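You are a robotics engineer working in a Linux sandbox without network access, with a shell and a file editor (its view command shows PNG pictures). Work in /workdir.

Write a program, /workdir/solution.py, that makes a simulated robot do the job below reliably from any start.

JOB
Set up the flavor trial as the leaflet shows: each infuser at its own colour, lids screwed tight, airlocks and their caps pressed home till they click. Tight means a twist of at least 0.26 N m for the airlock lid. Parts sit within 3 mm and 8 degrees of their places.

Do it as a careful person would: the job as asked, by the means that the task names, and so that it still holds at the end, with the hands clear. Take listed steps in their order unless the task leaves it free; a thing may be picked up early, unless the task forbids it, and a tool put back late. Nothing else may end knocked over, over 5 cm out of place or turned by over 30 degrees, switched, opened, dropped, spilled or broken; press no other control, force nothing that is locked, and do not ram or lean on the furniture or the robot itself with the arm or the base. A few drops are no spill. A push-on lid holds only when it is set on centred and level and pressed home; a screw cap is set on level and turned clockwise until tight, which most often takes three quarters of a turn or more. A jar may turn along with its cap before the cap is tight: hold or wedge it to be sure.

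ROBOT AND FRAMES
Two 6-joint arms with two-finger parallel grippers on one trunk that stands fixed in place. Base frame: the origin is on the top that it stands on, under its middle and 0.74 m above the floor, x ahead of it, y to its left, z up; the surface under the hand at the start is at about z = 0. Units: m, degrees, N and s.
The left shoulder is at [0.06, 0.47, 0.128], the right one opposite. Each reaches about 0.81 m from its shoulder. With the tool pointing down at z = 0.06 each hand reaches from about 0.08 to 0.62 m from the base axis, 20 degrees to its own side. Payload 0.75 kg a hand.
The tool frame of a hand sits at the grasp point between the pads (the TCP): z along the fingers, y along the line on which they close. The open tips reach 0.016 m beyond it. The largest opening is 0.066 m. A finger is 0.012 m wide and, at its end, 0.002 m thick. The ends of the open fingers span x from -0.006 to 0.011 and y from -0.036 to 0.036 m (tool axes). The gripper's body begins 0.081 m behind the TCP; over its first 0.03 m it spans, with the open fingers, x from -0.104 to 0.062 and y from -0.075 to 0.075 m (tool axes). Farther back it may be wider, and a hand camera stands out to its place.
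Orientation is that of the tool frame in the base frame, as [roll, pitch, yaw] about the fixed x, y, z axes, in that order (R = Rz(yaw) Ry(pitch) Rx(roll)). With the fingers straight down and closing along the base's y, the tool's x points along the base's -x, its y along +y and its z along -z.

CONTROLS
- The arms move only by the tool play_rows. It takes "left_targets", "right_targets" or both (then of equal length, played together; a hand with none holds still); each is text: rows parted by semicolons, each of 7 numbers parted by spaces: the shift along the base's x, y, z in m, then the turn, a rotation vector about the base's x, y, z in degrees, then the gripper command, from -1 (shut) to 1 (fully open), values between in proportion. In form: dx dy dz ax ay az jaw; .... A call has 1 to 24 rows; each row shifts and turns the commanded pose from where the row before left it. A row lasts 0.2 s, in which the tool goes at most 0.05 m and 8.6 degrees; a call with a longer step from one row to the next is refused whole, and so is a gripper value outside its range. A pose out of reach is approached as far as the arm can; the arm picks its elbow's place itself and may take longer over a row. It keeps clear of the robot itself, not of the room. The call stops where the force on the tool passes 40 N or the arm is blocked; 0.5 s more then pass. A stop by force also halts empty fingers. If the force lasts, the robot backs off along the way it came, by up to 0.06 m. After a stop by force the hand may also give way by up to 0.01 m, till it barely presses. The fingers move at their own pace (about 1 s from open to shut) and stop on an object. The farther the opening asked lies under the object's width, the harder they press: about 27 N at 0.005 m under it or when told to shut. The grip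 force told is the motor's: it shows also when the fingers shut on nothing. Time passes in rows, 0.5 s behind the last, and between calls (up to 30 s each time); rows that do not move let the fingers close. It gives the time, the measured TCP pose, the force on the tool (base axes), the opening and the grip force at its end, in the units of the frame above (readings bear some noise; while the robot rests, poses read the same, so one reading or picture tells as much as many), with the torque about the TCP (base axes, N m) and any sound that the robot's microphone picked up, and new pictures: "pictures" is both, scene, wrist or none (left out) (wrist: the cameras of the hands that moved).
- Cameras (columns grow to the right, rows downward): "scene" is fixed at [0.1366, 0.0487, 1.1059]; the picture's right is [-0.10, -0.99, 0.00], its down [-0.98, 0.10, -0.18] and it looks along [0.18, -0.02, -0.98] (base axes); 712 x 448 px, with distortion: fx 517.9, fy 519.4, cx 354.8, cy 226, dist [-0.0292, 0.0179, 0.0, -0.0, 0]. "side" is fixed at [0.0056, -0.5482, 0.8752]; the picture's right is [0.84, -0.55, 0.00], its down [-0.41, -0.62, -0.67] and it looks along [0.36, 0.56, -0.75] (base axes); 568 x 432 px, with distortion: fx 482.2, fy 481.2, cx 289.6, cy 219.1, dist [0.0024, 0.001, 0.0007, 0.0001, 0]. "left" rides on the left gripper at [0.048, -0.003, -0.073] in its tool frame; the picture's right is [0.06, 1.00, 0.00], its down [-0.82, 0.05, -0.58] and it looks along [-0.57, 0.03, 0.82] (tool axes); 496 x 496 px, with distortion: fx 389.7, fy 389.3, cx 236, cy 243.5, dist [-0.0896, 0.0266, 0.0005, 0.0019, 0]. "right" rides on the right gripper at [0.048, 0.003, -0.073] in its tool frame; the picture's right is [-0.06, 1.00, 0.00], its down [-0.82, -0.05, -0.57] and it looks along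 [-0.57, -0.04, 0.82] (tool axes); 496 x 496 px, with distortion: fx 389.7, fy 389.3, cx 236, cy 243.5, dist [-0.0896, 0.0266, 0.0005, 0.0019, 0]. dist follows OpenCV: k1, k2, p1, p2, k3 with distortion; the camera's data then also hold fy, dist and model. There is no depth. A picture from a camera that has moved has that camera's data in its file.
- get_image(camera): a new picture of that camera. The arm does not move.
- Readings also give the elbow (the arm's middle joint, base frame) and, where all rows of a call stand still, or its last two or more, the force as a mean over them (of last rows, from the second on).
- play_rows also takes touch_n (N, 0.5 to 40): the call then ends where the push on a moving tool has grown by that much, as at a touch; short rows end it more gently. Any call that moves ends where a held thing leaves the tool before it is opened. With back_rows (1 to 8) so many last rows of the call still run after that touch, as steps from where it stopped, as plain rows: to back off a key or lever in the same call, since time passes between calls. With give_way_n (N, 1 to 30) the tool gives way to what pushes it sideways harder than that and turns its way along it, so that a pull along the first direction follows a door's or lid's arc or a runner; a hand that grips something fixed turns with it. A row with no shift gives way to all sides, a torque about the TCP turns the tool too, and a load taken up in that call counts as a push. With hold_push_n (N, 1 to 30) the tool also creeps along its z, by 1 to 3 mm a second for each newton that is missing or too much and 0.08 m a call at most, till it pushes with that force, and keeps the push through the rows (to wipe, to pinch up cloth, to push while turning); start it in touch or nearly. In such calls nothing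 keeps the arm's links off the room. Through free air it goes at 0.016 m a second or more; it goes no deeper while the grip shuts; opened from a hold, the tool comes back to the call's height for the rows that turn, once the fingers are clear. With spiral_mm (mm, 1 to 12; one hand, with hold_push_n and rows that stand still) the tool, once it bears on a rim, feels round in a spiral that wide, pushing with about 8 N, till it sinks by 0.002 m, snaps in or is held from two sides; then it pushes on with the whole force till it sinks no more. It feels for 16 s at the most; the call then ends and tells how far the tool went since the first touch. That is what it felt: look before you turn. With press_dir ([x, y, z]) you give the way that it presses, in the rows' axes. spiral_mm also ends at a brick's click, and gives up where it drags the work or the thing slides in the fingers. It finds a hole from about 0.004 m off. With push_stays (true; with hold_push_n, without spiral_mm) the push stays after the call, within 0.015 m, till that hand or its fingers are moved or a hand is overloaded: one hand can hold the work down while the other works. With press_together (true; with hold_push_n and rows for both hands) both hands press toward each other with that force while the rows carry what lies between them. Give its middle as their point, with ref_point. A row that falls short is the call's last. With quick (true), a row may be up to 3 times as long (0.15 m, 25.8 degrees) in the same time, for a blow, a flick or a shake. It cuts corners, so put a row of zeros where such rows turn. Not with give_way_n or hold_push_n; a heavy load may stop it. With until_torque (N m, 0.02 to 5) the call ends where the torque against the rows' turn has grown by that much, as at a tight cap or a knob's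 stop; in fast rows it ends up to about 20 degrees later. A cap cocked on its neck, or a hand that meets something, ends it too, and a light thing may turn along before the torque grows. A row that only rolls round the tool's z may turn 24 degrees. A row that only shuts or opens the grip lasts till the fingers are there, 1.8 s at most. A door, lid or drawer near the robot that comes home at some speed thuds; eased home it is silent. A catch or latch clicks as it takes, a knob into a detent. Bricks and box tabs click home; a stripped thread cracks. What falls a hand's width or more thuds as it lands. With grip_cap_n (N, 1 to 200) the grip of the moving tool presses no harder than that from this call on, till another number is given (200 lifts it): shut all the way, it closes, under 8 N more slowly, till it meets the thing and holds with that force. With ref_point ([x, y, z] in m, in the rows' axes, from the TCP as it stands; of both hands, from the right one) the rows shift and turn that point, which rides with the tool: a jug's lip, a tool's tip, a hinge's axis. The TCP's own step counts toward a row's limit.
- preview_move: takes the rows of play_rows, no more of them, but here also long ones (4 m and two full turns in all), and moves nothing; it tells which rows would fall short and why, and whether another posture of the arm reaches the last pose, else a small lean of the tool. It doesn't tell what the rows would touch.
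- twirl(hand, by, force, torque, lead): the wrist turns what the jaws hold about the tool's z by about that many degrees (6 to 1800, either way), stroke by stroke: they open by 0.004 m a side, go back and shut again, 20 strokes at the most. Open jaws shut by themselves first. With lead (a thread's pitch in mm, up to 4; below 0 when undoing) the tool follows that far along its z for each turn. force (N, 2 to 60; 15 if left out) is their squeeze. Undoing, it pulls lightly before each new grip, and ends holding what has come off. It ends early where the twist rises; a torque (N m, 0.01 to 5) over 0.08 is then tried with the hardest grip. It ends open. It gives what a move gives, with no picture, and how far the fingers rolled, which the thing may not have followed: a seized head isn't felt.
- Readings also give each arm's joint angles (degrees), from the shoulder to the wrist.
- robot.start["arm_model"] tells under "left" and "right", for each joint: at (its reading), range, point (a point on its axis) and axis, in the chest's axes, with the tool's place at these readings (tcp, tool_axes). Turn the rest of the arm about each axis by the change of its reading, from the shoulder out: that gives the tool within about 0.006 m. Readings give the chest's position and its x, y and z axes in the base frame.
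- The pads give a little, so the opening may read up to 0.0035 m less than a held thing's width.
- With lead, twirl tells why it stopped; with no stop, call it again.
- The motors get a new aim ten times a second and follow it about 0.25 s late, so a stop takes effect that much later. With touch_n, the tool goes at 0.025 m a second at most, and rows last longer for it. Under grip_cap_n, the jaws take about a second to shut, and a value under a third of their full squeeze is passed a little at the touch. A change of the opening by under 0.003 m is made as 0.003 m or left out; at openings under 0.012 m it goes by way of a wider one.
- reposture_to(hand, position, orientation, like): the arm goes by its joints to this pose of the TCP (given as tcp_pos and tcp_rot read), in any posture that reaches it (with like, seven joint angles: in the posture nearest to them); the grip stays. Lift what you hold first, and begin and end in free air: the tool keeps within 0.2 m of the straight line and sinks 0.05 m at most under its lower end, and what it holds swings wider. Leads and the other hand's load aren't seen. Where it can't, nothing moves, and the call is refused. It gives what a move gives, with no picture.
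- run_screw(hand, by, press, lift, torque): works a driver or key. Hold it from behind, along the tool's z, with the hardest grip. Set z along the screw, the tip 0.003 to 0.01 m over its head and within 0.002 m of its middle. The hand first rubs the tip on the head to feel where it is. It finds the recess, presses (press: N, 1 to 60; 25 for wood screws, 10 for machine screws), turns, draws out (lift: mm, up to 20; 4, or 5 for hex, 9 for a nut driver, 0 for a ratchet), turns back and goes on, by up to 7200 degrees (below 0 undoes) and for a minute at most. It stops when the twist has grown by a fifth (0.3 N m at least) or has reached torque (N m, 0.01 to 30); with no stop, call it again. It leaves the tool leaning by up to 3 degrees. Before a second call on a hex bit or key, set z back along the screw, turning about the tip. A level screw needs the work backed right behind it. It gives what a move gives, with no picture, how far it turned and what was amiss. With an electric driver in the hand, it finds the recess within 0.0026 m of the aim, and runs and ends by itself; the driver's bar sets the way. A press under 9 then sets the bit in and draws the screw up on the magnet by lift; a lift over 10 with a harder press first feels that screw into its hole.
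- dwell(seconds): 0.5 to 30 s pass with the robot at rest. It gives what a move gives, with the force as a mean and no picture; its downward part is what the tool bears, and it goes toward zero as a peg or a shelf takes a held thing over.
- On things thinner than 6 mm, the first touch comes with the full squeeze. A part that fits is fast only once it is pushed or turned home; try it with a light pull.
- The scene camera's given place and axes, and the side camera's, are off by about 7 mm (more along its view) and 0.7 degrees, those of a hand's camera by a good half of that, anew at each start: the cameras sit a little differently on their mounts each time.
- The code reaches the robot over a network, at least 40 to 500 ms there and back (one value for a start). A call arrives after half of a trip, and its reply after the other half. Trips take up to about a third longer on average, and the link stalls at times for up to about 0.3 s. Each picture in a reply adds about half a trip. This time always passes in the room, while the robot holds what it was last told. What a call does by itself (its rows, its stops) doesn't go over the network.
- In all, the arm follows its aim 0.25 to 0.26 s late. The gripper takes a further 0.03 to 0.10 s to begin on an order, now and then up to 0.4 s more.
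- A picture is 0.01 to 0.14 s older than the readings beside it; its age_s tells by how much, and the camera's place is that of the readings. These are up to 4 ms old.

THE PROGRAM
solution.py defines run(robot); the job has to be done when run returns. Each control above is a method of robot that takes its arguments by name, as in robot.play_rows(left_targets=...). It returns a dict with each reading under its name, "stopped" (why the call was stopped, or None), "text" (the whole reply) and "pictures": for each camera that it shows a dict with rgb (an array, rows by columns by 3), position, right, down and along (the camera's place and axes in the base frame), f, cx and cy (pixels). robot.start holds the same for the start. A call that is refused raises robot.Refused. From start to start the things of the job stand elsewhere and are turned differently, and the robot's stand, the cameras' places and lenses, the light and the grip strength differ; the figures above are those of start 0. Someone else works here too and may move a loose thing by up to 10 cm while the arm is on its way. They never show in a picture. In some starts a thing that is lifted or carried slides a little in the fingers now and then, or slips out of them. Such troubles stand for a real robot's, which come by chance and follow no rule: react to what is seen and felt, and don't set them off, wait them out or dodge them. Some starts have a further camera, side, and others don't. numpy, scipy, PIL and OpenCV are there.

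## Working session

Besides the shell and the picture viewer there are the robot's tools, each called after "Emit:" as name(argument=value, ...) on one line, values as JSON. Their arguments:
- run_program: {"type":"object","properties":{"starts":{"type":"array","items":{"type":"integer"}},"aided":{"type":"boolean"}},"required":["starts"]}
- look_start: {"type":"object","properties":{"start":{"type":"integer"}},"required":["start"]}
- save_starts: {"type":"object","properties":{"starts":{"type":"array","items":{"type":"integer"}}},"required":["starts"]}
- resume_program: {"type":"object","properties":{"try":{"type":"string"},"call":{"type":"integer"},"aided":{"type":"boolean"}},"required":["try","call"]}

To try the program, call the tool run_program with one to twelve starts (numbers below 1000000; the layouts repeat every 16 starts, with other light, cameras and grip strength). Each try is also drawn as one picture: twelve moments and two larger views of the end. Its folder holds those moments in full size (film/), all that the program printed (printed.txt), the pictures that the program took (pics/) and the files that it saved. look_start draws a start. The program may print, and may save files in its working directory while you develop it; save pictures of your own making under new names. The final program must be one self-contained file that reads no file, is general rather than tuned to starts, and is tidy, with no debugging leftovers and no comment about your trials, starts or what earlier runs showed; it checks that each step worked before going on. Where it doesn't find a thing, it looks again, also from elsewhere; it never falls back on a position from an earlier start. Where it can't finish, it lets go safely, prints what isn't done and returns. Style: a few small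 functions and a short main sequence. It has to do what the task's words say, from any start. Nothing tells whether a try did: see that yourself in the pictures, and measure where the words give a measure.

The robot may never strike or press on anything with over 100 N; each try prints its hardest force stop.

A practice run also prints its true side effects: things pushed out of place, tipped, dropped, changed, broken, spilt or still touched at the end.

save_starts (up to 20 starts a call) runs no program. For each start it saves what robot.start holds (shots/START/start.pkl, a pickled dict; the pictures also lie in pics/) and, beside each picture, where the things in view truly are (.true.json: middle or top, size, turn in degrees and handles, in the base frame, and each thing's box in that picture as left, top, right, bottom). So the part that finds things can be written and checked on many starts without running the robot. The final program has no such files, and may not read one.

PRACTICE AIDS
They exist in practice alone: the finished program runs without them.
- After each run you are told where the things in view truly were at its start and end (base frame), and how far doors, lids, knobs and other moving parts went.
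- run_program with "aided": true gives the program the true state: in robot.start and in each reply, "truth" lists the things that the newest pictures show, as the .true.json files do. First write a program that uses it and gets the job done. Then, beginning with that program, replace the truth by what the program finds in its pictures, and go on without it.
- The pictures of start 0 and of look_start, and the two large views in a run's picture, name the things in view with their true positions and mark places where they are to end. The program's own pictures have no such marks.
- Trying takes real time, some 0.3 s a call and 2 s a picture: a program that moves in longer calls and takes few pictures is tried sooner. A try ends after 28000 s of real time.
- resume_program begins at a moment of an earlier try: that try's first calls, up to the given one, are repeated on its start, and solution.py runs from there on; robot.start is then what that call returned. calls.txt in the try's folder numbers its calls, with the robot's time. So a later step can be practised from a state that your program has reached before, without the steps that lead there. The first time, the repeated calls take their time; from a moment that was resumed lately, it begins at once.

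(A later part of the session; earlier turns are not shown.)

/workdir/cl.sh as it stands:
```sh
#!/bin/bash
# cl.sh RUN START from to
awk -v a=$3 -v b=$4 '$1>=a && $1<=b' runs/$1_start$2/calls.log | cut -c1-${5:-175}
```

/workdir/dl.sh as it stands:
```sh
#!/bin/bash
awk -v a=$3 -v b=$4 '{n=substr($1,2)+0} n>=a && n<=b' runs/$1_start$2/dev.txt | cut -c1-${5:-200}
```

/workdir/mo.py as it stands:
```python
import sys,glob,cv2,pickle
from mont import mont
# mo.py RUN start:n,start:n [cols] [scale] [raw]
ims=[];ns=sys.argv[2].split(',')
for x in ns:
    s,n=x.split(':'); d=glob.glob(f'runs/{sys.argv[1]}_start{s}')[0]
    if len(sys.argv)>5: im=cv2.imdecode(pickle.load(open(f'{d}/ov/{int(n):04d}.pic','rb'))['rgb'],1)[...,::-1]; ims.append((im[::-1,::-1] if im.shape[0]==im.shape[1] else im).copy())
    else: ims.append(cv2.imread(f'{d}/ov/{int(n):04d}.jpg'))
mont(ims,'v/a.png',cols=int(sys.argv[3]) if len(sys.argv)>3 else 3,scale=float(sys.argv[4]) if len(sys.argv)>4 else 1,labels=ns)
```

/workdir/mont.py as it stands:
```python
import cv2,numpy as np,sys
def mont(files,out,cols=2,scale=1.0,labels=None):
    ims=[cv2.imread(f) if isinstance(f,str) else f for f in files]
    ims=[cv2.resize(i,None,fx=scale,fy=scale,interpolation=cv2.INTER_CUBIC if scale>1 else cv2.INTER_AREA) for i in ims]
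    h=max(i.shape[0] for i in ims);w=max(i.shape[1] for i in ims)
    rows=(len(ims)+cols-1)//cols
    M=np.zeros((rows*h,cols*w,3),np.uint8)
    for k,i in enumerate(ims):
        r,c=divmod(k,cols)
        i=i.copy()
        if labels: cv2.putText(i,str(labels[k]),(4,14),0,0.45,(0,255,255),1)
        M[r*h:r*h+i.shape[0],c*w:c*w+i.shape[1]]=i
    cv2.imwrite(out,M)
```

```bash
cd /workdir
for s in 33 40 32; do echo "#### $s"; n=$(grep "MISHAP" runs/037_start$s/dev.txt | grep -v "not where" | head -1 | tr -d '[' | cut -d']' -f1); ./dl.sh 037 $s $((n-18)) $n 210 | tail -9; ./cl.sh 037 $s $((n-4)) $((n+1)); done
```

```text
#### 33
[536] twist -> 0.70 lean 6.8 q6 -131 off [ 2.6 -6.5] z 111.8 F [-7.  10.6  6.3] Mz 0.71 w 54.9 g 33 | lid [316, 8, 103]/0 rel 80 jar 10 holder [314, -16] -86
[537] twist -> 0.13 lean 0.0 q6 -120 off [-0.1  1. ] z 110.4 F [ 4.7 -9.2  5.3] Mz 0.13 w 54.9 g 33 | lid [316, 8, 103]/0 rel 89 jar 1 holder [314, -16] -86
[540] === advance airlock body t 855
[540] pick_up airlock body right slot 2 tilt -42 head 80 open 51 cost 2.3 turn 140 at [ 354.9 -287.2   19.1]
[547]   fit examine body 0.53/1.00 moved [ 2.9 -5.2 -0.4] tilt 89.7
[547]   fit refine bell 0.51/1.00 moved [ 0.3 -1.7 -2.5] tilt 0.1 | err [-0.2 -2.1 -2.2] tilt 0
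[553]    STOPPED stopped in row 3 (right hand): the force on the tool passed its limit at 55 N (the readings are from after the stop); the commanded pose is now the me
[553] !!! MISHAP the right arm was stopped: stopped in row 3 (right hand): the force on the tool passed its limit at 55 N (the readings are from after the stop); the commanded pose is now the measured one
[553] === free_hands
549 r settle<reach_in [ 392.2 -336.5   62.3] F [-0.2 -6.5 15.6] w 51.5
550 r settle<reach_in [ 391.7 -337.4   62.6] F [-0.2 -9.9 23.4] w 51.5
551 r settle<reach_in [ 392.  -336.8   62.3] F [ -0.9 -11.6  26.1] w 51.5
552 r settle<reach_in [ 391.8 -336.9   62.4] F [ -1.9 -12.1  30.4] w 51.5
553 r reach_in<pick_up [ 392.2 -335.7   62. ] F [-5.3  0.9  1.5] w 51.5
554 r free_hands<persist [ 391.9 -335.9   62.1] F [-7.6  0.5  1.3] w 51.5
#### 40
[184]   fit see_held jar 0.65/0.77 moved [ 0.1 -0.2  2.2] tilt 0.3 | err [0.1 3.5 0.9] tilt 6
[184]   fit see_place holder 0.52/0.15 moved [ 0.2 -0.  -0.2] tilt 0.0 | err [ 0.1 -0.6 -0.2] tilt 0
[191] lower -> False s(-1.7,-0.1,-0.5) s(0.7,-1.2,1.5) s(1.4,0.2,-0.3) s(-0.3,0.5,-2.6) 34(-0.7,0.5,-0.9|2) 29(-0.6,-0.7,4.1|7)
[194]   fit see_held jar 0.66/0.75 moved [0.  0.2 0.1] tilt 0.6 | err [-0.5  3.6  0.3] tilt 5
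[194]   fit see_place holder 0.55/0.15 moved [-0.2  0.1 -0.2] tilt 0.0 | err [-0.1 -0.5 -0.2] tilt 0
[202] lower -> False s(1.4,-1.0,8.6) s(1.4,0.8,-1.2) s(0.8,-0.4,-0.2) s(0.6,-0.1,-1.6) 34(-0.1,0.5,-0.3|4) 29(0.1,-1.1,3.8|8) 25(-0.3,-2.5,8.7|9)
[202] !!! MISHAP the jar does not go in
[202] === free_hands
[202] set_down jar
198 l settle<lower [328.2 -46.1 118.5] F [-0.7  1.4  1.4] w 52.1 jar[325, -60, 85]/5/-115
199 l settle<lower [328.  -45.8 117. ] F [ 1.4 -2.6  1.9] w 52.1 jar[325, -60, 84]/5/-115
200 l lower<put_in [327.4 -45.2 114.3] F [ 1.4 -1.9  3.6] w 52.1 jar[325, -60, 81]/5/-115
201 l lower<put_in [327.7 -46.8 113.7] F [ 2.  -2.9  7.7] w 52.1 jar[325, -61, 81]/5/-115
202 l lower<put_in [327.5 -48.1 113.9] F [ 1.2 -1.   9. ] w 52.1 jar[325, -62, 81]/4/-115
203 l travel<set_down [228.   52.3 183.2] F [  6.3 -11.2   2.1] w 52.1 jar[235, 48, 148]/25/160
#### 32
[236] === advance infuser t 394
[236] pick_up infuser left slot 2 tilt -12 head -30 open 64 cost 2.4 turn 90 at [346.  326.   23.5]
[239]   fit examine infuser 0.81/1.00 moved [-5.1 -1.4  1.9] tilt 0.0 | err [-2.1  1.6  1.4] tilt 0
[244] reach_in -> [ 0.5 -0.8  1.5] F [2.1 0.3 4.3] Mz -0.12 w 64.0 g 0
[245]   fit examine infuser 0.73/1.00 moved [-0.5  0.2 -0.7] tilt 0.0 | err [-2.5  1.8  0.7] tilt 0
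[246] pick_up -> infuser left slot 2 tilt -12 head -30 open 64 cost 1.6 turn 90 at [340.5 324.8  24.7] F [-0.1  1.3  4.3] Mz -0.09 w 46.0 g 26 grasp off [2.3 0.  7.5]
[247]    STOPPED stopped in row 5 (left hand): the held thing left the tool; the commanded pose is now the measured one
[247] !!! MISHAP the left arm was stopped: stopped in row 5 (left hand): the held thing left the tool; the commanded pose is now the measured one
[247] === free_hands
243 l settle<reach_in [350.7 316.4  66.6] F [0.7 0.3 3.9] w 64.0 inf[343, 323, 24]/0/-74
244 l reach_in<pick_up [347.6 317.9  53.3] F [2.1 0.3 4.3] w 64.0 inf[343, 323, 24]/0/-74
246 l grip<pick_up [347.2 318.5  52.6] F [-0.1  1.3  4.3] w 46.0 inf[343, 323, 24]/0/-74
247 l travel<put_in [346.5 318.1 173.4] F [ 0.6  0.9 -0.7] w 0.0
248 l let_go<free_hands [346.5 318.1 173.4] F [ 1.6 -0.4  0.4] w 0.0
```

```bash
cd /workdir && wc -l src/* && cat src/00_head.py src/10_arm.py src/15_shapes.py src/17_parts.py
```

```text
   87 src/00_head.py
  164 src/10_arm.py
   41 src/15_shapes.py
  101 src/17_parts.py
  112 src/20_sight.py
   89 src/30_survey.py
  165 src/33_bench.py
   70 src/35_calib.py
  127 src/45_plan.py
  240 src/50_skills.py
   86 src/90_main.py
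 1282 total
"""Sets up the flavor trial in the leaflet's order: jars, infusers, lids, airlock bodies, bells, caps, thermometer.

Poses are 4 x 4 matrices, lengths metres, angles radians. A part's own frame has its origin in the middle of its foot
and z up its axis.
"""
from copy import copy
from dataclasses import dataclass, replace
from itertools import permutations, product

import cv2
import numpy as np
from numpy.linalg import inv
from scipy.optimize import least_squares
from scipy.spatial import cKDTree
from scipy.spatial.transform import Rotation

MM, DEG = 0.001, np.pi / 180
UP = np.array([0.0, 0.0, 1.0])


class Mishap(Exception):
    """A step did not work out."""


# ---------------------------------------------------------------- geometry

def norm(v):
    return np.linalg.norm(v, axis=-1)


def unit(v):
    return v / np.maximum(norm(v), 1e-12)[..., None]


def shift(x=0.0, y=0.0, z=0.0):
    return np.array([[1, 0, 0, x], [0, 1, 0, y], [0, 0, 1, z], [0, 0, 0, 1.0]])


def pitch(a):
    c, s = np.cos(a), np.sin(a)
    return np.array([[c, 0, s, 0], [0, 1, 0, 0], [-s, 0, c, 0], [0, 0, 0, 1]])


def spin(a):
    c, s = np.cos(a), np.sin(a)
    return np.array([[c, -s, 0, 0], [s, c, 0, 0], [0, 0, 1, 0], [0, 0, 0, 1]])


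def motion(twist, pivot=np.zeros(3)):
    """The pose (or poses) that a shift and a rotation vector about the pivot lead to."""
    pose = np.zeros(twist.shape[:-1] + (4, 4))
    pose[..., :3, :3] = turn = Rotation.from_rotvec(twist[..., 3:]).as_matrix()
    pose[..., :3, 3] = twist[..., :3] + pivot - turn @ pivot
    pose[..., 3, 3] = 1
    return pose


def twist_of(pose):
    return np.r_[pose[:3, 3], Rotation.from_matrix(pose[:3, :3]).as_rotvec()]


def apply(pose, points):
    return np.asarray(points) @ pose[..., :3, :3].swapaxes(-1, -2) + (pose[..., None, :3, 3] if pose.ndim > 2 else pose[:3, 3])


def bearing(v):
    return np.arctan2(v[..., 1], v[..., 0])


def apart(a, b):
    """The level distance between two poses."""
    return norm(a[:2, 3] - b[:2, 3])


def angle_between(a, b):
    return np.arccos(np.clip((np.sum(a[:3, :3] * b[:3, :3]) - 1) / 2, -1, 1))


def excess(value, easy, step):
    return (np.maximum(value - easy, 0) / step)**2


def spread(*values):
    """Six uncertainties given in mm and degrees."""
    return np.array(values) * np.repeat([MM, DEG], 3)


# ---------------------------------------------------------------- arms

ELBOW, FOREARM, HAND = np.array([0.0595, 0.0, 0.3]), 0.3, 0.2
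LOWEST, HIGHEST = DEG * np.array([[-172, -100, 5, -172, -102, -172], [172, 68, 170, 172, 122, 172]])
FRICTION_BAND = DEG * np.array([0.3, 0.55, 0.5, 0.14, 0.1, 0.2])
STIFFNESS = np.array([200, 230, 240, 80, 80, 80])
WIDEST, PAD = 0.066, 0.003
CAMERA = shift(0.048, 0, -0.073) @ pitch(-35 * DEG)


def box(x0, x1, y, z0, z1):
    """Balls (x, y, z, radius) that fill a box."""
    return [(*p, 0.005) for p in product(*(np.linspace(a, b, int((b - a) / 0.024) + 2) for a, b in ((x0, x1), (-y, y), (z0, z1))))]


BULK = np.array(box(-0.027, 0.027, 0.075, -0.11, -0.06) + box(0.03, 0.062, 0.02, -0.1, -0.066) + box(-0.12, -0.03, 0.03, -0.13, -0.081)
                + [(0, 0, z, 0.045) for z in (-0.14, -0.18, -0.22)])
FINGER = np.array([(x, y, z, 0) for z in np.linspace(0.015, -0.057, 10) for y in (0, 0.0086 - 0.44 * z) for x in
                   np.linspace(np.interp(z, [-0.057, 0.015], [-0.03, -0.0025]), np.interp(z, [-0.055, -0.04, 0.015], [0.028, 0.017, 0.008]), 3)])


def finger_outlines(opening):
    """The corners of what each finger hides from the hand's camera, in the tool frame."""
    corners = np.array([(-0.003, 0, 0.015), (0.009, 0, 0.015), (-0.014, 0, -0.05), (0.022, 0.014, -0.04), (0, 0.06, -0.04)]) + [0, opening / 2, 0]
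    return np.array([corners, corners * [1, -1, 1]])


def leaning(heading, tilt=0.0):
    """The tool pointing down, leant by tilt toward the heading, which is also the way that its camera looks."""
    return spin(heading) @ pitch(np.pi - tilt)


class Arm:
    """One arm. Its joint readings are off by constant angles (offset), and so is the seat of its camera (mount)."""

    def __init__(self, robot, name):
        self.robot, self.name = robot, name
        self.sign = -1 if name == "left" else 1
        self.shoulder = np.add(robot.start["arm_model"][name]["point"][1], robot.start["chest position"])
        self.offset, self.slack, self.opening, self.heard = np.zeros(6), np.zeros(6), WIDEST, ""
        self.held, self.grasp, self.parked = None, None, False
        self.read(robot.start)
        self.aim, self.command = self.q, self.pose
        self.mount = inv(self.pose) @ View(robot.start["pictures"][name]).pose

    def links(self, q):
        """The poses of elbow and tool."""
        s = self.sign
        elbow = shift(*self.shoulder) @ spin(s * q[0]) @ pitch(q[1]) @ shift(*ELBOW) @ pitch(q[2])
        return elbow, elbow @ shift(z=FOREARM) @ spin(s * q[3]) @ pitch(q[4]) @ spin(s * q[5]) @ shift(z=HAND)

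    def forward(self, q):
        return self.links(q)[1]

    def span(self, pose):
        return norm(pose[:3, 3] - HAND * pose[:3, 2] - self.shoulder)

    def inverse(self, pose):
        s, upper, kink = self.sign, norm(ELBOW), np.arctan2(ELBOW[0], ELBOW[2])
        wrist, span = pose[:3, 3] - HAND * pose[:3, 2] - self.shoulder, np.clip(self.span(pose), 0.05, 0.6057)
        lift = np.arctan2(norm(wrist[:2]), wrist[2]) - kink - np.arccos((upper**2 + span**2 - FOREARM**2) / (2 * upper * span))
        bend = np.pi + kink - np.arccos((upper**2 + FOREARM**2 - span**2) / (2 * upper * FOREARM))
        m = (spin(bearing(wrist)) @ pitch(lift + bend)).T @ pose
        return np.array([s * bearing(wrist), lift, bend, s * bearing(m[:, 2]), np.arccos(np.clip(m[2, 2], -1, 1)),
                         s * np.arctan2(m[2, 1], -m[2, 0])])

    def strain(self, pose):
        """What it costs to work at a pose: nothing while the joints are far from their limits."""
        q, span = self.inverse(pose), self.span(pose)
        limits = np.maximum(LOWEST - q, q - HIGHEST)
        if span > 0.598 or limits.max() > 0 or q[4] < 12 * DEG:
            return np.inf
        return (excess(limits, -12 * DEG, 5 * DEG).sum() + excess(span, 0.565, 0.018) + excess(-span, -0.26, 0.03)
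                + excess(-q[4], -30 * DEG, 10 * DEG) + excess(abs(q[3]), 20 * DEG, 70 * DEG))

    def balls(self, pose, opening, load=None):
        """Middles and radii of balls that stand for forearm and hand, and for a load given by its outline in the tool frame."""
        finger = FINGER + [0, opening / 2, 0, 0]
        balls = np.vstack([BULK, finger, finger * [1, -1, 1, 1], np.zeros((0, 4)) if load is None else np.c_[load, 0 * load[:, 0]]])
        forearm = np.linspace(self.links(self.inverse(pose))[0][:3, 3], pose[:3, 3] - HAND * pose[:3, 2], 7)
        return np.vstack([apply(pose, balls[:, :3]), forearm]), np.r_[balls[:, 3], [0.045] * 7]

    def raised(self, pose, level):
        """The pose lifted to a level, and drawn in toward the shoulder where it would be out of reach there."""
        pose = shift(z=max(level - pose[2, 3], 0)) @ pose
        wrist = pose[:3, 3] - HAND * pose[:3, 2] - self.shoulder
        return shift(*wrist[:2] * min(np.sqrt(0.597**2 - wrist[2]**2) / norm(wrist[:2]) - 1, 0)) @ pose

    def leaning_on(self, force):
        """How far the joints have to be led beyond their place to bear on something with a force."""
        return np.array([(self.forward(self.q + e) - self.pose)[:3, 3] @ force for e in 1e-5 * np.eye(6)]) / 1e-5 / STIFFNESS

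    def read(self, reply):
        self.reply = reply
        turn = Rotation.from_euler("xyz", reply[self.name + "_tcp_rot"], degrees=True).as_rotvec()
        self.q = self.inverse(motion(np.r_[reply[self.name + "_tcp_pos"], turn])) + self.offset
        self.pose = self.forward(self.q)
        self.width = reply[self.name + "_grip_width"]

    def play(self, path, **stops):
        """Leads the joints through the path, allowing for their friction. Gives the reason if the robot stopped short."""
        q, rows, lead = self.aim, [], self.inverse(self.command) - self.aim - self.slack
        for goal in path:
            self.slack += (np.sign(goal - q) * FRICTION_BAND - self.slack) * np.minimum(abs(goal - q) / (0.3 * DEG), 1)
            q, before, self.command = goal, self.command, self.forward(goal + self.slack + lead)
            step = np.r_[(self.command - before)[:3, 3], twist_of(self.command @ inv(before))[3:] / DEG]
            n = int(max(norm(step[:3]) / 0.049, norm(step[3:]) / 8.5)) + 1
            rows += [" ".join(f"{v:.6f}" for v in [*step / n, 2 * self.opening / WIDEST - 1])] * n
        self.heard, self.parked = "", False
        for k in range(0, len(rows), 24):
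            self.read(self.robot.play_rows(**{self.name + "_targets": ";".join(rows[k:k + 24])}, **stops))
            self.heard += " ".join(line for line in self.reply["text"].splitlines() if line.startswith("heard"))
            if self.reply["stopped"]:
                self.aim, self.command, self.slack = self.q, self.forward(self.q - self.offset), np.zeros(6)
                return self.reply["stopped"]
        self.aim = q

    def anchor(self):
        """Sends the arm to the pose that it was led to, so that the robot's commanded pose is known exactly."""
        turn = Rotation.from_matrix(self.command[:3, :3]).as_euler("xyz", degrees=True)
        self.read(self.robot.reposture_to(hand=self.name, position=self.command[:3, 3].tolist(), orientation=turn.tolist(),
                                          like=self.reply[self.name + "_joint angles"]))
        self.aim = self.q

    def go(self, path):
        if self.play(path):
            raise Mishap(f"the {self.name} arm was stopped: {self.reply['stopped']}")

    def line(self, pose, step=0.03, start=None):
        """The joint path that takes the tool straight to a pose."""
        start = self.forward(self.aim) if start is None else start
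        way = twist_of(inv(start) @ pose)
        n = int(max(norm(way[:3]) / step, norm(way[3:]) / 0.12)) + 1
        return [self.inverse(start @ motion(way * k / n)) for k in range(1, n + 1)]

    def swing(self, q, start=None):
        """The joint path that turns all joints evenly."""
        start = self.aim if start is None else start
        n = int((abs(q - start) / [0.07, 0.07, 0.07, 0.12, 0.12, 0.13]).max()) + 1
        return [start + (q - start) * k / n for k in range(1, n + 1)]

    def settle(self, pose, within=0.7 * MM, tries=4):
        """Corrects what the soft joints leave, coming in from the side from which the tool will go on down."""
        goal = self.inverse(pose)
        back = goal - np.where(self.inverse(shift(z=-0.015) @ pose) - goal < -1e-3, -1, 1) * 0.35 * DEG
        for k in range(tries):
            self.aim = self.q if k < 2 else (self.q + goal) / 2
            self.go([back, back, (back + goal) / 2, goal])
            if norm((self.pose - pose)[:3, 3] * [1, 1, 0.4]) < within:
                break

    def grip(self, opening):
        self.opening = min(opening, WIDEST)
        self.play([self.aim])

    def view(self, picture=None):
        """A picture of the hand's camera, with the fingers marked as hiding what lies behind them."""
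        picture = picture or self.robot.get_image(camera=self.name)["pictures"][self.name]
        view = View(picture, self.pose @ self.mount)
        for finger in finger_outlines(self.width):
            view.hide(finger, self.pose)
        return view


# ---------------------------------------------------------------- shapes and their edges

def ring(radius, z, x=0.0, y=0.0):
    a = np.linspace(0, 2 * np.pi, int(16 + 1000 * radius), endpoint=False)
    c, s = np.cos(a), np.sin(a)
    return np.c_[x + radius * c, y + radius * s, z + 0 * a, -s, c, 0 * a]


def stroke(a, b, step=0.004):
    a, b = np.array(a), np.array(b)
    n = int(norm(b - a) / step) + 1
    return np.c_[a + (b - a) * (np.arange(n)[:, None] + 0.5) / n, np.tile(unit(b - a), (n, 1))]


def rectangle(x0, x1, y0, y1, z, step=0.006):
    corners = [(x0, y0, z), (x1, y0, z), (x1, y1, z), (x0, y1, z)]
    return np.vstack([stroke(corners[k - 1], corners[k], step) for k in range(4)])


def turned_edges(walls, rings, eye, glass=False):
    """Points and directions of the edges that a stack of cylinders (radius, from, to) shows to an eye."""
    edges = [ring(*r) for r in rings]
    for radius, z0, z1 in walls:
        graze = np.arccos(min(radius / norm(eye[:2]), 1))
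        for a in bearing(eye) + np.array([-graze, graze]) if graze else ():
            x, y = radius * np.cos(a), radius * np.sin(a)
            edges.append(stroke((x, y, z0), (x, y, z1), min(radius / 3, 0.004)))
    edges = np.vstack(edges)
    rays = edges[:, None, :3] + unit(eye - edges[:, None, :3]) * np.geomspace(0.001, 0.08, 16)[:, None]
    hidden = np.zeros(len(edges), bool)
    for radius, z0, z1 in () if glass else walls:
        hidden |= ((norm(rays[..., :2]) < radius - 0.0003) & (rays[..., 2] > z0) & (rays[..., 2] < z1)).any(1)
    return edges[~hidden]


def finger_edges(eye=None):
    """The outline that the open fingers show to the hand's camera, in the tool frame."""
    corners = np.array([[-0.0109, 0.033, -0.0355], [-0.0023, 0.033, 0.0145], [0.008, 0.033, 0.0145], [0.0144, 0.0389, -0.0105]])
    return np.vstack([stroke(a * side, b * side, 0.0015) for side in ([1, 1, 1], [1, -1, 1]) for a, b in zip(corners, corners[1:])])


# ---------------------------------------------------------------- the things of the job

@dataclass(frozen=True)
class Block:
    """The holder or the rack."""
    name: str
    half: tuple
    height: float
    holes: tuple           # radius, height, x, y
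    tags: tuple = ()       # x from, x to, y from, y to
    radius: float = 0.0
    least: float = 0.3

    def edges(self, eye=None):
        x, y = self.half
        return np.vstack([rectangle(-x, x, -y, y, self.height, 0.01), *(ring(*hole) for hole in self.holes),
                          *(rectangle(*tag, self.height) for tag in self.tags)])

    def outline(self):
        x, y = self.half
        return np.array(list(product((-x, x), (-y, y), (0, self.height))))


@dataclass(frozen=True)
class Kind:
    """A kind of round part."""
    name: str
    walls: tuple           # cylinders: radius, from, to
    rings: tuple           # round edges: radius, height
    hold: float            # the height at which the pads take it,
    depth: float           # and how far beyond the TCP that lies
    entry: float           # the height of its foot over the table when it meets its place,
    release: float         # when it is let go,
    seat: float            # and when it is home
    least: float = 0.4     # the poorest match of edges that counts as seeing it
    glass: bool = False
    half: tuple = (0.0, 0.0)

    @property
    def radius(self):
        return max(wall[0] for wall in self.walls)

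    @property
    def height(self):
        return max(edge[1] for edge in self.rings)

    def edges(self, eye):
        return turned_edges(self.walls, self.rings, eye, self.glass)

    def outline(self):
        rings = [*self.rings, *((r, z) for r, *ends in self.walls for z in ends)]
        return np.vstack([ring(*r)[::3, :3] for r in rings])


SLOTS = [(-0.1184, 0.0042), (-0.0231, 0.0042), (0.0722, 0.0042), (0.1393, 0.0042)]
WELL = 3
HOLDER = Block("holder", (0.165, 0.042), 0.034, tuple((0.027 if k < WELL else 0.0073, 0.0324, *xy) for k, xy in enumerate(SLOTS)),
               tuple((x - 0.0301, x + 0.0301, -0.0416, -0.0278) for x, _ in SLOTS[:WELL]))
RACK = Block("rack", (0.1145, 0.0185), 0.022, ())

JAR = Kind("jar", ((0.0263, 0.008, 0.075),), ((0.0212, 0.0955), (0.0241, 0.0955)),
           hold=0.076, depth=0.004, entry=0.034, release=0.008, seat=0.008, least=0.3, glass=True)
INFUSER = Kind("infuser", ((0.0195, 0, 0.044), (0.0239, 0.044, 0.047)), ((0.0195, 0), (0.0239, 0.044), (0.0239, 0.047), (0.0172, 0.047)),
               hold=0.0455, depth=0.009, entry=0.1035, release=0.070, seat=0.0595)
LID = Kind("lid", ((0.0282, 0, 0.0172), (0.0098, 0.0172, 0.022)), ((0.0282, 0), (0.0282, 0.0172), (0.0098, 0.0172), (0.0098, 0.022), (0.0066, 0.022)),
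           hold=0.0115, depth=0.009, entry=0.1065, release=0.098, seat=0.092)
BODY = Kind("airlock body", ((0.0175, 0.025, 0.078), (0.0036, 0.001, 0.015)), ((0.0175, 0.025), (0.0175, 0.078)),
            hold=0.056, depth=0.007, entry=0.114, release=0.1, seat=0.097, least=0.37)
BELL = Kind("airlock bell", ((0.0103, 0, 0.0375),), ((0.0103, 0), (0.0103, 0.0375)),
            hold=0.033, depth=0.012, entry=0.175, release=0.15, seat=0.135)
CAP = Kind("airlock cap", ((0.021, 0, 0.0113),), ((0.0213, 0), (0.0207, 0.0113)),
           hold=0.009, depth=0.01, entry=0.175, release=0.168, seat=0.167)
THERMOMETER = Kind("thermometer", ((0.007, 0.02, 0.118), (0.0065, 0.118, 0.126)), ((0.0065, 0.118), (0.0065, 0.126)),
                   hold=0.105, depth=0.003, entry=0.034, release=0.008, seat=0.008, least=0.25)
# From close by a body is clear as glass, so other edges tell where it is: in the fingers its tube, in a stack the lid under it.
HELD_BODY = replace(BODY, walls=((0.018, 0.025, 0.078), (0.005, 0.03, 0.072)), least=0.3, glass=True,
                    rings=((0.0172, 0.025), (0.018, 0.078), (0.0166, 0.078), (0.005, 0.072), (0.0034, 0.072)))
MOUNTED_BODY = replace(HELD_BODY, walls=HELD_BODY.walls[:1], rings=((0.018, 0.078), (0.0166, 0.078), (0.0282, 0.013), (0.0098, 0.018)), least=0.22)
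ORDER = (JAR, INFUSER, LID, BODY, BELL, CAP, THERMOMETER)
GOES_ON = {INFUSER: JAR, LID: INFUSER, BODY: LID, BELL: BODY, CAP: BODY}
FLAVOURS = ("yellow", "purple", "green")


@dataclass(eq=False)
class Thing:
    kind: Kind
    look: str
    pose: np.ndarray = None
    slot: int = None
    done: bool = False

    def middle(self):
        return self.pose @ shift(z=self.kind.height / 2)


def resting(kind, pose, tilt):
    """A part with its middle over a pose on the table, and its top tipped toward x by tilt degrees."""
    pose = pose @ pitch(tilt * DEG) @ shift(z=-kind.height / 2)
    return shift(z=-apply(pose, kind.outline())[:, 2].min()) @ pose
```

```bash
cd /workdir && cat src/20_sight.py src/30_survey.py src/33_bench.py
```

```text
# ---------------------------------------------------------------- pictures

class View:
    """A picture together with the pose of its camera."""

    def __init__(self, picture, pose=None):
        self.rgb, self.picture = picture["rgb"], picture
        axes = Rotation.from_matrix(np.array([picture[k] for k in ("right", "down", "along")]).T).as_rotvec()
        self.pose = motion(np.r_[picture["position"], axes]) if pose is None else pose
        self.open = np.pad(np.ones(np.subtract(self.rgb.shape[:2], 8), np.uint8), 4)
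        self.tone = cv2.GaussianBlur(np.log(self.rgb.astype(np.float32) + 40), (0, 0), 1.0)
        gx, gy = (cv2.Sobel(self.tone, -1, k, 1 - k) / 8 for k in (1, 0))
        xx, xy, yy = (gx * gx).sum(2), (gx * gy).sum(2), (gy * gy).sum(2)
        self.faint = max(2.5 * np.sqrt(np.median(xx + yy)), 0.01)
        level = self.faint**2 + 0.5 * (xx + yy + cv2.dilate(xx + yy, np.ones((3, 3))))
        self.grain, self.blurred = np.dstack([(xx - yy) / level, 2 * xy / level]).astype(np.float32), {}

    def project(self, points, pose=np.eye(4)):
        p, (k1, k2, p1, p2, k3) = self.picture, self.picture["dist"]
        c = apply((inv(self.pose) @ pose).astype(np.float32), np.asarray(points, np.float32))
        x, y = (c[..., k] / np.maximum(c[..., 2], 1e-3) for k in (0, 1))
        r = np.minimum(x * x + y * y, 1.5)
        gain = 1 + r * (k1 + r * (k2 + r * k3))
        return np.stack([p["f"] * (x * gain + 2 * p1 * x * y + p2 * (r + 2 * x * x)) + p["cx"],
                         p["fy"] * (y * gain + 2 * p2 * x * y + p1 * (r + 2 * y * y)) + p["cy"]], -1)

    def without(self, things, margin=9):
        """The same picture, with these things marked as hiding what lies behind them."""
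        view = copy(self)
        view.open = self.open.copy()
        for thing in things:
            view.hide(thing.kind.outline(), thing.pose, margin)
        return view

    def hide(self, points, pose, margin=9):
        if apply(inv(self.pose) @ pose, points)[:, 2].min() < 0.01:
            return
        hull = cv2.convexHull(self.project(points, pose).clip(-3000, 3000).astype(np.int32))
        cv2.fillConvexPoly(self.open, hull, 0)
        cv2.polylines(self.open, [hull], True, 0, margin)

    def lay(self, edges, pose):
        """Where edges fall in the picture, their normals there, and which of them are in open sight."""
        uv = self.project(edges[:, :3], pose)
        along = unit(self.project(edges[:, :3] + MM * edges[:, 3:], pose) - uv)
        return uv, along[:, ::-1] * [1, -1], sample(self.open, uv[None])[0] > 0

    def nearest_edge(self, uv, normal, reach):
        """How far along each normal the next edge in the picture lies, and how clear it is (0 to 1)."""
        steps = np.arange(-reach - 1, reach + 1.1, 0.5)
        profile = sample(self.tone, uv[:, None] + normal[:, None] * steps[:, None])
        slope, steps = norm(profile[:, 2:] - profile[:, :-2]), steps[2:-2]
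        before, here, after = slope[:, :-2], slope[:, 1:-1], slope[:, 2:]
        clear = here**2 / (here**2 + self.faint**2) * (here >= np.maximum(before, after))
        at = np.arange(len(uv)), (clear * np.exp(-(steps / reach)**2)).argmax(1)
        fine = 0.25 * (after - before)[at] / np.maximum((2 * here - before - after)[at], 1e-6)
        return steps[at[1]] + fine.clip(-0.5, 0.5), clear[at]

    def agreement(self, uv, normal, blur):
        """How well the picture's edges run along those at uv."""
        if blur not in self.blurred:
            self.blurred[blur] = cv2.GaussianBlur(self.grain, (0, 0), blur) * np.float32(max(1, blur / 1.2))
        double = np.c_[normal[:, 0]**2 - normal[:, 1]**2, 2 * normal[:, 0] * normal[:, 1]].astype(np.float32)
        return np.einsum("knc,nc->kn", sample(self.blurred[blur], uv), double) * sample(self.open, uv)


def sample(image, uv):
    return cv2.remap(image, uv.astype(np.float32), None, cv2.INTER_LINEAR)


@dataclass
class Fit:
    pose: np.ndarray
    match: float
    seen: float
    information: np.ndarray
    pivot: np.ndarray


def fit(view, edges_for, pose, sigma, pivot=np.zeros(3), draws=4000):
    """Moves a shape, within about sigma of its pose, till its edges lie on those of the picture."""
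    def placed(x):
        return pose @ motion(x * sigma, pivot)

    def laid(x):
        edges = edges_for((inv(placed(x)) @ view.pose)[:3, 3])
        return edges[:, :3], *view.lay(edges, placed(x))

    rng, x = np.random.default_rng(0), np.zeros(6)
    points, uv, normal, seen = laid(x)
    pixels = np.median(norm(view.project(points, placed(np.eye(6))) - uv), 1) + 1e-6
    cloud = np.vstack([x, rng.uniform(-2.5, 2.5, (draws, 6))])
    for blur in np.geomspace(np.clip(np.sort(pixels)[-2] / 8, 1.5, 5), 1.0, 5) if draws else ():
        score = view.agreement(view.project(points, placed(cloud)), normal, blur).mean(1) - 0.004 * (cloud**2).sum(1)
        best = cloud[np.argsort(-score)[:30]]
        cloud = np.vstack([best, np.repeat(best, 30, 0) + rng.normal(size=(900, 6)) * np.minimum(blur / pixels, 0.6)])
        x = best[0]
        points, uv, normal, seen = laid(x)
    for reach in (5, 4, 3, 2, 2):
        off, clear = view.nearest_edge(uv, normal, reach)
        slopes = ((view.project(points, placed(x + 0.05 * np.eye(6))) - uv) * normal).sum(2).T / 0.05
        step = np.zeros(6)
        for _ in range(4):
            weight = 0.5 * seen * clear / (1 + (3 * (off - slopes @ step) / reach)**2)
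            information = slopes.T @ (slopes * weight[:, None])
            step = np.linalg.solve(information + np.eye(6), slopes.T @ (weight * off) - x)
        x = x + step
        points, uv, normal, seen = laid(x)
    match = view.agreement(uv[None], normal, 0.6).sum() / max(seen.sum(), 12)
    return Fit(placed(x), match, seen.mean(), information / np.outer(sigma, sigma), shift(*-pivot))


# ---------------------------------------------------------------- finding things on the table

CELL = 0.002
TABLE = np.stack(np.meshgrid(np.arange(-0.04, 0.72, CELL), np.arange(-0.56, 0.56, CELL), [0.0], indexing="ij"), -1)[:, :, 0]
HUES = {"red": (0.24, -0.19, -0.02), "purple": (0.05, -0.6, -0.2), "yellow": (0, 0.35, -0.04), "green": (-0.5, 0.12, -0.15),
        "blue": (-0.35, -0.35, 0), "white": (-0.17, -0.24, 0.05), "brown": (0, -0.1, -0.1)}


def colour_of(rgb):
    """Red over green, green over blue and brightness, as logarithms: differences of these ignore exposure and cast."""
    r, g, b = np.moveaxis(np.log(np.float32(rgb) + 8), -1, 0)
    return np.stack([r - g, g - b, 0.35 * (r + g + b) / 3], -1)


def from_above(view, z):
    """The picture laid flat on the level z: its difference from the bare table, and where it shows that level."""
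    uv = view.project(TABLE, shift(z=z))
    colour, seen = colour_of(sample(view.rgb, uv)), sample(view.open, uv) > 0
    middle = seen & (norm(TABLE - [0.3, 0, 0]) < 0.4)
    wood = np.median(colour[middle], 0) if middle.any() else 0
    for tolerance in (0.14, 0.07, 0.05):
        bare = np.float32(seen & (norm((colour - wood) * [1, 1, 0.6]) < tolerance))[..., None] + np.full(3, 1e-4, np.float32)
        wood = cv2.blur(bare * np.where(bare > 0.5, colour, wood), (61, 61)) / cv2.blur(bare, (61, 61))
    return (colour - wood) * seen[..., None], seen


def clutter_in(tint):
    """Where things larger than any part stand: the leaflet, the robot's own feet, other people's gear."""
    foreign = cv2.morphologyEx(np.uint8(norm(tint) > 0.14), cv2.MORPH_CLOSE, np.ones((3, 3)))
    cv2.drawContours(foreign, cv2.findContours(foreign, cv2.RETR_EXTERNAL, cv2.CHAIN_APPROX_SIMPLE)[0], -1, 1, -1)
    return cv2.morphologyEx(foreign, cv2.MORPH_OPEN, np.ones((33, 33)))


def signs_of(look, tint):
    """How much (0 to 1) each spot has the named look."""
    if look == "dark line":
        return (cv2.morphologyEx(tint[..., 2], cv2.MORPH_BLACKHAT, np.ones((5, 5))) / 0.1 - 0.3).clip(0, 1)
    if look == "edges":
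        return (norm(cv2.morphologyEx(tint, cv2.MORPH_GRADIENT, np.ones((2, 2)))) / 0.06 - 0.4).clip(0, 1)
    hue = np.array(HUES[look])
    return ((unit(tint) @ unit(hue) - 0.75) / 0.15).clip(0, 1) * ((norm(tint) / norm(hue) - 0.3) / 0.25).clip(0, 1)


def band(inner, outer):
    return lambda x, y: (np.hypot(x, y) >= inner) & (np.hypot(x, y) < outer)


# For each kind: the level at which it shows best, its shape there, and the turns in degrees that it may have.
FOOTPRINTS = {
    HOLDER: (0.034, lambda x, y: cKDTree(HOLDER.edges()[:, :2]).query(np.stack([x, y], -1))[0] < 0.0035, range(0, 360, 4)),
    RACK: (0.02, lambda x, y: (abs(x) < RACK.half[0]) & (abs(y) < RACK.half[1]), range(0, 180, 3)),
    LID: (0.015, band(0.011, 0.028), [0]),
    CAP: (0.009, band(0, 0.021), [0]),
    INFUSER: (0.04, band(0.012, 0.024), [0]),
    BODY: (0.018, lambda x, y: (abs(x) < 0.039) & (abs(y) < np.where(x > -0.016, 0.018, 0.005)), range(0, 360, 10)),
    BELL: (0.022, band(0, 0.0115), [0]),
    JAR: (0.095, band(0.021, 0.0255), [0])}


def spot(view, thing, misses=()):
    """Where on the table a picture looks most like the thing, and how much. Places that were searched in vain count less."""
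    level, inside, turns = FOOTPRINTS[thing.kind]
    tint, seen = from_above(view, level)
    blind = cv2.dilate(clutter_in(tint), np.ones((5, 5))) | ~seen
    signs = np.float32(signs_of(thing.look, tint) * (1 - blind))
    n = int(np.hypot(thing.kind.half[0], 0.04) / CELL) + 6
    grid = CELL * np.stack(np.meshgrid(np.arange(-n, n + 1), np.arange(-n, n + 1), [0], indexing="ij"), -1)[:, :, 0]
    doubt, best = sum(0.2 * (norm(TABLE[..., :2] - miss[:2, 3]) < 0.025) for miss in misses), (-np.inf, None)
    for turn in DEG * np.array(turns):
        shape = inside(*np.moveaxis(apply(spin(-turn), grid), -1, 0)[:2]).astype(np.float32)
        rim = cv2.dilate(shape, np.ones((9, 9))) - cv2.dilate(shape, np.ones((3, 3)))
        score = (cv2.filter2D(signs, -1, shape / shape.sum(), borderType=cv2.BORDER_CONSTANT)
                 - cv2.filter2D(np.maximum(signs, blind / np.float32(2)), -1, rim / rim.sum()) - doubt)
        if score.max() > best[0]:
            best = score.max(), shift(*TABLE.reshape(-1, 3)[score.argmax()]) @ spin(turn)
    return best[0], resting(BODY, best[1], 90) if thing.kind is BODY else best[1]


def read_tags(view, holder):
    """The colours of the tags, pocket by pocket."""
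    def colour(x, y):
        line = stroke((x - 0.02, y, HOLDER.height), (x + 0.02, y, HOLDER.height))[:, :3]
        return np.median(colour_of(sample(view.rgb, view.project(line, holder)[None])[0]), 0)[:2]

    wood = np.median([colour(x, 0.0365) for x, _ in SLOTS[:WELL]], 0)
    tints = [unit(colour(x, -0.0347) - wood) for x, _ in SLOTS[:WELL]]
    return max(permutations(FLAVOURS), key=lambda hues: sum(t @ unit(np.array(HUES[h][:2])) for t, h in zip(tints, hues)))


# ---------------------------------------------------------------- the bench

class Bench:
    """What is known of the table: the things of the job, and all else that the arms must keep clear of."""

    def __init__(self, robot):
        self.robot, self.arms = robot, [Arm(robot, "left"), Arm(robot, "right")]
        self.holder, self.rack, self.thermometer = Thing(HOLDER, "edges"), Thing(RACK, "brown"), Thing(THERMOMETER, "black")
        looks = {LID: ["white"] * 3, CAP: ["red"] * 3, INFUSER: FLAVOURS, BODY: ["white"] * 3, BELL: ["blue"] * 3, JAR: ["dark line"] * 3}
        self.parts = [Thing(kind, look) for kind in looks for look in looks[kind]] + [self.thermometer]
        self.camera_error, self.clutter, self.tags, self.misses = np.eye(4), None, None, []

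    def things(self):
        held = [arm.held for arm in self.arms]
        return [thing for thing in [self.holder, self.rack, *self.parts] if thing.pose is not None and thing not in held]

    def stack(self, slot):
        return [part for part in self.parts if part.slot == slot and slot is not None]

    def place(self, kind, slot):
        return shift(*apply(self.holder.pose, [*SLOTS[slot], kind.seat]))

    def foresee(self, kind):
        """The bench as it will be when the parts of a kind are due."""
        later, earlier = copy(self), ORDER[:ORDER.index(kind)]
        later.parts = [part for part in self.parts if part.kind not in earlier]
        later.parts += [Thing(each, "", self.place(each, slot), slot) for each in earlier for slot in range(WELL)]
        return later

    def overview(self):
        """The picture of the fixed camera, with the arms out of the way."""
        for arm in self.arms:
            self.park(arm)
        view = View(self.robot.get_image(camera="scene")["pictures"]["scene"])
        view.pose = self.camera_error @ view.pose
        return view

    def survey(self):
        """Finds the holder, the rack and the loose parts with the fixed camera."""
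        view = self.overview()
        for block in (self.holder, self.rack):
            if block.pose is None:
                block.pose = fit(view, block.kind.edges, spot(view, block)[1], spread(4, 4, 0.1, 0.01, 0.01, 2)).pose
            self.tags = self.tags or read_tags(view, block.pose)
            view = view.without([block], 3)
        for part in self.parts:
            if part.kind in FOOTPRINTS:
                part.pose = spot(view, part)[1]
                view = view.without([part], 2)
        clutter = clutter_in(from_above(view, 0)[0])
        self.clutter = CELL * (cv2.distanceTransform(clutter, cv2.DIST_L2, 5) - cv2.distanceTransform(1 - clutter, cv2.DIST_L2, 5))

    def search(self, part):
        """Finds a part that has gone missing: with the fixed camera, or else with those of the hands."""
        for x, y in [(None, None), *product((0.25, 0.45), (0, 0.27, -0.27))]:
            view = self.overview() if x is None else self.glance(np.array([x, y, 0]))
            score, pose = spot(view.without(self.things(), 3), part, [pose for kind, pose in self.misses if kind is part.kind])
            if score > 0.12:
                part.pose = pose
                return self.inspect(part)
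        raise Mishap(f"the {part.kind.name} is not found")

    def solids(self, ignore=()):
        """The obstacles as upright boxes with round corners: from the base frame to theirs, then half sizes and corner radius."""
        solids = [(thing.middle(), *thing.kind.half, thing.kind.height / 2, thing.kind.radius) for thing in self.things() if thing not in ignore]
        solids += [(shift(-0.01), 0, 0, 1.0, 0.035), (shift(), 0.04, 0.04, 0.03, 0.005)]
        if self.thermometer.pose is None:
            solids.append((self.rack.pose, *RACK.half, 0.135, 0))
        return inv([s[0] for s in solids]), np.array([s[1:] for s in solids])

    def room(self, balls, solids, floor=0.0):
        """The least distance from any of the balls to an obstacle or to the level of the floor."""
        (points, radii), (frames, sizes) = balls, solids
        beyond = abs(apply(frames, points)) - sizes[:, None, :3]
        side = box_distance(beyond[..., 0], beyond[..., 1]) - sizes[:, None, 3]
        inward = cv2.remap(self.clutter, np.float32((points[None, :, 1::-1] - TABLE[0, 0, 1::-1]) / CELL), None, cv2.INTER_LINEAR,
                           borderMode=cv2.BORDER_REPLICATE)[0]
        z = points[:, 2]
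        clutter = np.max([-inward, (z - 0.05 - 2 * inward) / np.sqrt(5), z - 0.3], 0)
        return (np.min([box_distance(side, beyond[..., 2]).min(0), clutter, z - floor], 0) - radii).min()

    def park(self, arm):
        if not arm.parked:
            outward = -arm.sign * np.pi / 4
            up = arm.raised(arm.pose, 0.3)
            rest = shift(*arm.shoulder[:2]) @ spin(outward) @ shift(0.26, 0, 0.33) @ leaning(0)
            arm.play(arm.line(up) + arm.swing(arm.inverse(rest), arm.inverse(up)))
            arm.anchor()
            arm.parked = True

    def travel(self, arm, goal):
        """Brings the tool to a pose: up, across at the lowest level that keeps clear, and down."""
        self.park(self.arms[arm is self.arms[0]])
        load = None if arm.held is None else apply(inv(arm.grasp), arm.held.kind.outline())
        solids, above, ways = self.solids(), shift(z=0.015) @ goal, []
        for level in np.arange(0.04, 0.35, 0.025):
            up, over = arm.raised(arm.pose, level), arm.raised(above, level)
            across = arm.swing(arm.inverse(over), arm.inverse(up))
            room = min(self.room(arm.balls(arm.forward(q), arm.opening, load), solids) for q in [arm.inverse(up), *across])
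            ways.append((room - 0.02 * level, arm.line(up) + across + arm.line(arm.raised(above, 0), start=over)))
            if room > 0.025:
                break
        arm.go(max(ways, key=lambda way: way[0])[1])
        arm.aim = arm.q
        arm.go(arm.line(goal))

    def glance(self, point, distance=0.33):
        """A wide view of a point on the table, from the nearer hand."""
        arm = min(self.arms, key=lambda arm: norm(point - arm.shoulder))
        self.travel(arm, arm.raised(shift(*point) @ spin(bearing(point - arm.shoulder)) @ shift(0.048 - 0.57 * distance) @ leaning(0), 0.82 * distance))
        return arm.view()

    def find_thermometer(self):
        """It stands in one end of the rack."""
        view = self.glance(self.rack.pose[:3, 3])
        self.refine(view, [self.rack])
        found = max((fit(view, THERMOMETER.edges, shift(*apply(self.rack.pose, [x, 0, 0.003])), spread(3, 3, 1.5, 1, 1, 0.1))
                     for x in (-0.0895, 0.0895)), key=lambda f: f.match)
        if found.match < THERMOMETER.least:
            raise Mishap("the thermometer is not in its rack")
        self.thermometer.pose = found.pose

    def refine(self, view, things):
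        """Betters the poses of things that happen to be in plain sight."""
        for thing in things:
            if view.lay(thing.kind.edges((inv(thing.pose) @ view.pose)[:3, 3]), thing.pose)[2].mean() > 0.4:
                found = refit(view, thing, thing.pose, 4, draws=1500)
                if found.match > thing.kind.least + 0.15 and found.seen > 0.4:
                    thing.pose = found.pose

    def inspect(self, part):
        """Finds out from above which way a part lies."""
        bulge = 0.012 * (part.kind is BODY)
        view, at = self.glance(part.middle()[:3, 3], 0.22), shift(*part.middle()[:2, 3]) @ spin(bearing(part.pose[:3, 2])) @ shift(bulge)
        clear = view.without([other for other in self.parts if other is not part and other.pose is not None], 1)
        guesses = product((0, 180), (90, 55, 120)) if part.kind is BODY else [(0, 0)]
        part.pose = max((refit(clear, part, resting(part.kind, at @ spin(turn * DEG) @ shift(-bulge), tilt), 6) for turn, tilt in guesses), key=lambda f: f.match).pose
        self.examine(view, part, 2)

    def examine(self, view, part, reach=8):
        """Measures a loose part and its neighbours from close by."""
        found = refit(view, part, part.pose, reach)
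        if found.match < part.kind.least or found.seen < 0.4:
            self.misses.append((part.kind, part.middle()))
            part.pose = None
            raise Mishap(f"the {part.kind.name} is not where it was")
        part.pose = found.pose
        near = [t for t in self.things() if t is not part and t.slot is None and apart(t.middle(), part.middle()) < 0.09 + t.kind.half[0]]
        self.refine(view.without([part]), near)


def box_distance(a, b):
    return np.hypot(np.maximum(a, 0), np.maximum(b, 0)) + np.minimum(np.maximum(a, b), 0)


def refit(view, thing, pose, reach, draws=4000):
    """Fits a thing that rests on something, within about reach mm of a pose."""
    kind = thing.kind
    if kind in (HOLDER, RACK):
        sigma = spread(reach, reach, 1.5, 0.1, 0.1, reach / 4)
    else:
        sigma = spread(reach, reach, 2, 0.3, 0.3, 0.01) if pose[2, 2] > 0.9 else spread(2, reach, reach, reach, 3, 0.01)
    return fit(view, kind.edges, pose, sigma, UP * kind.height / 2, draws)
```

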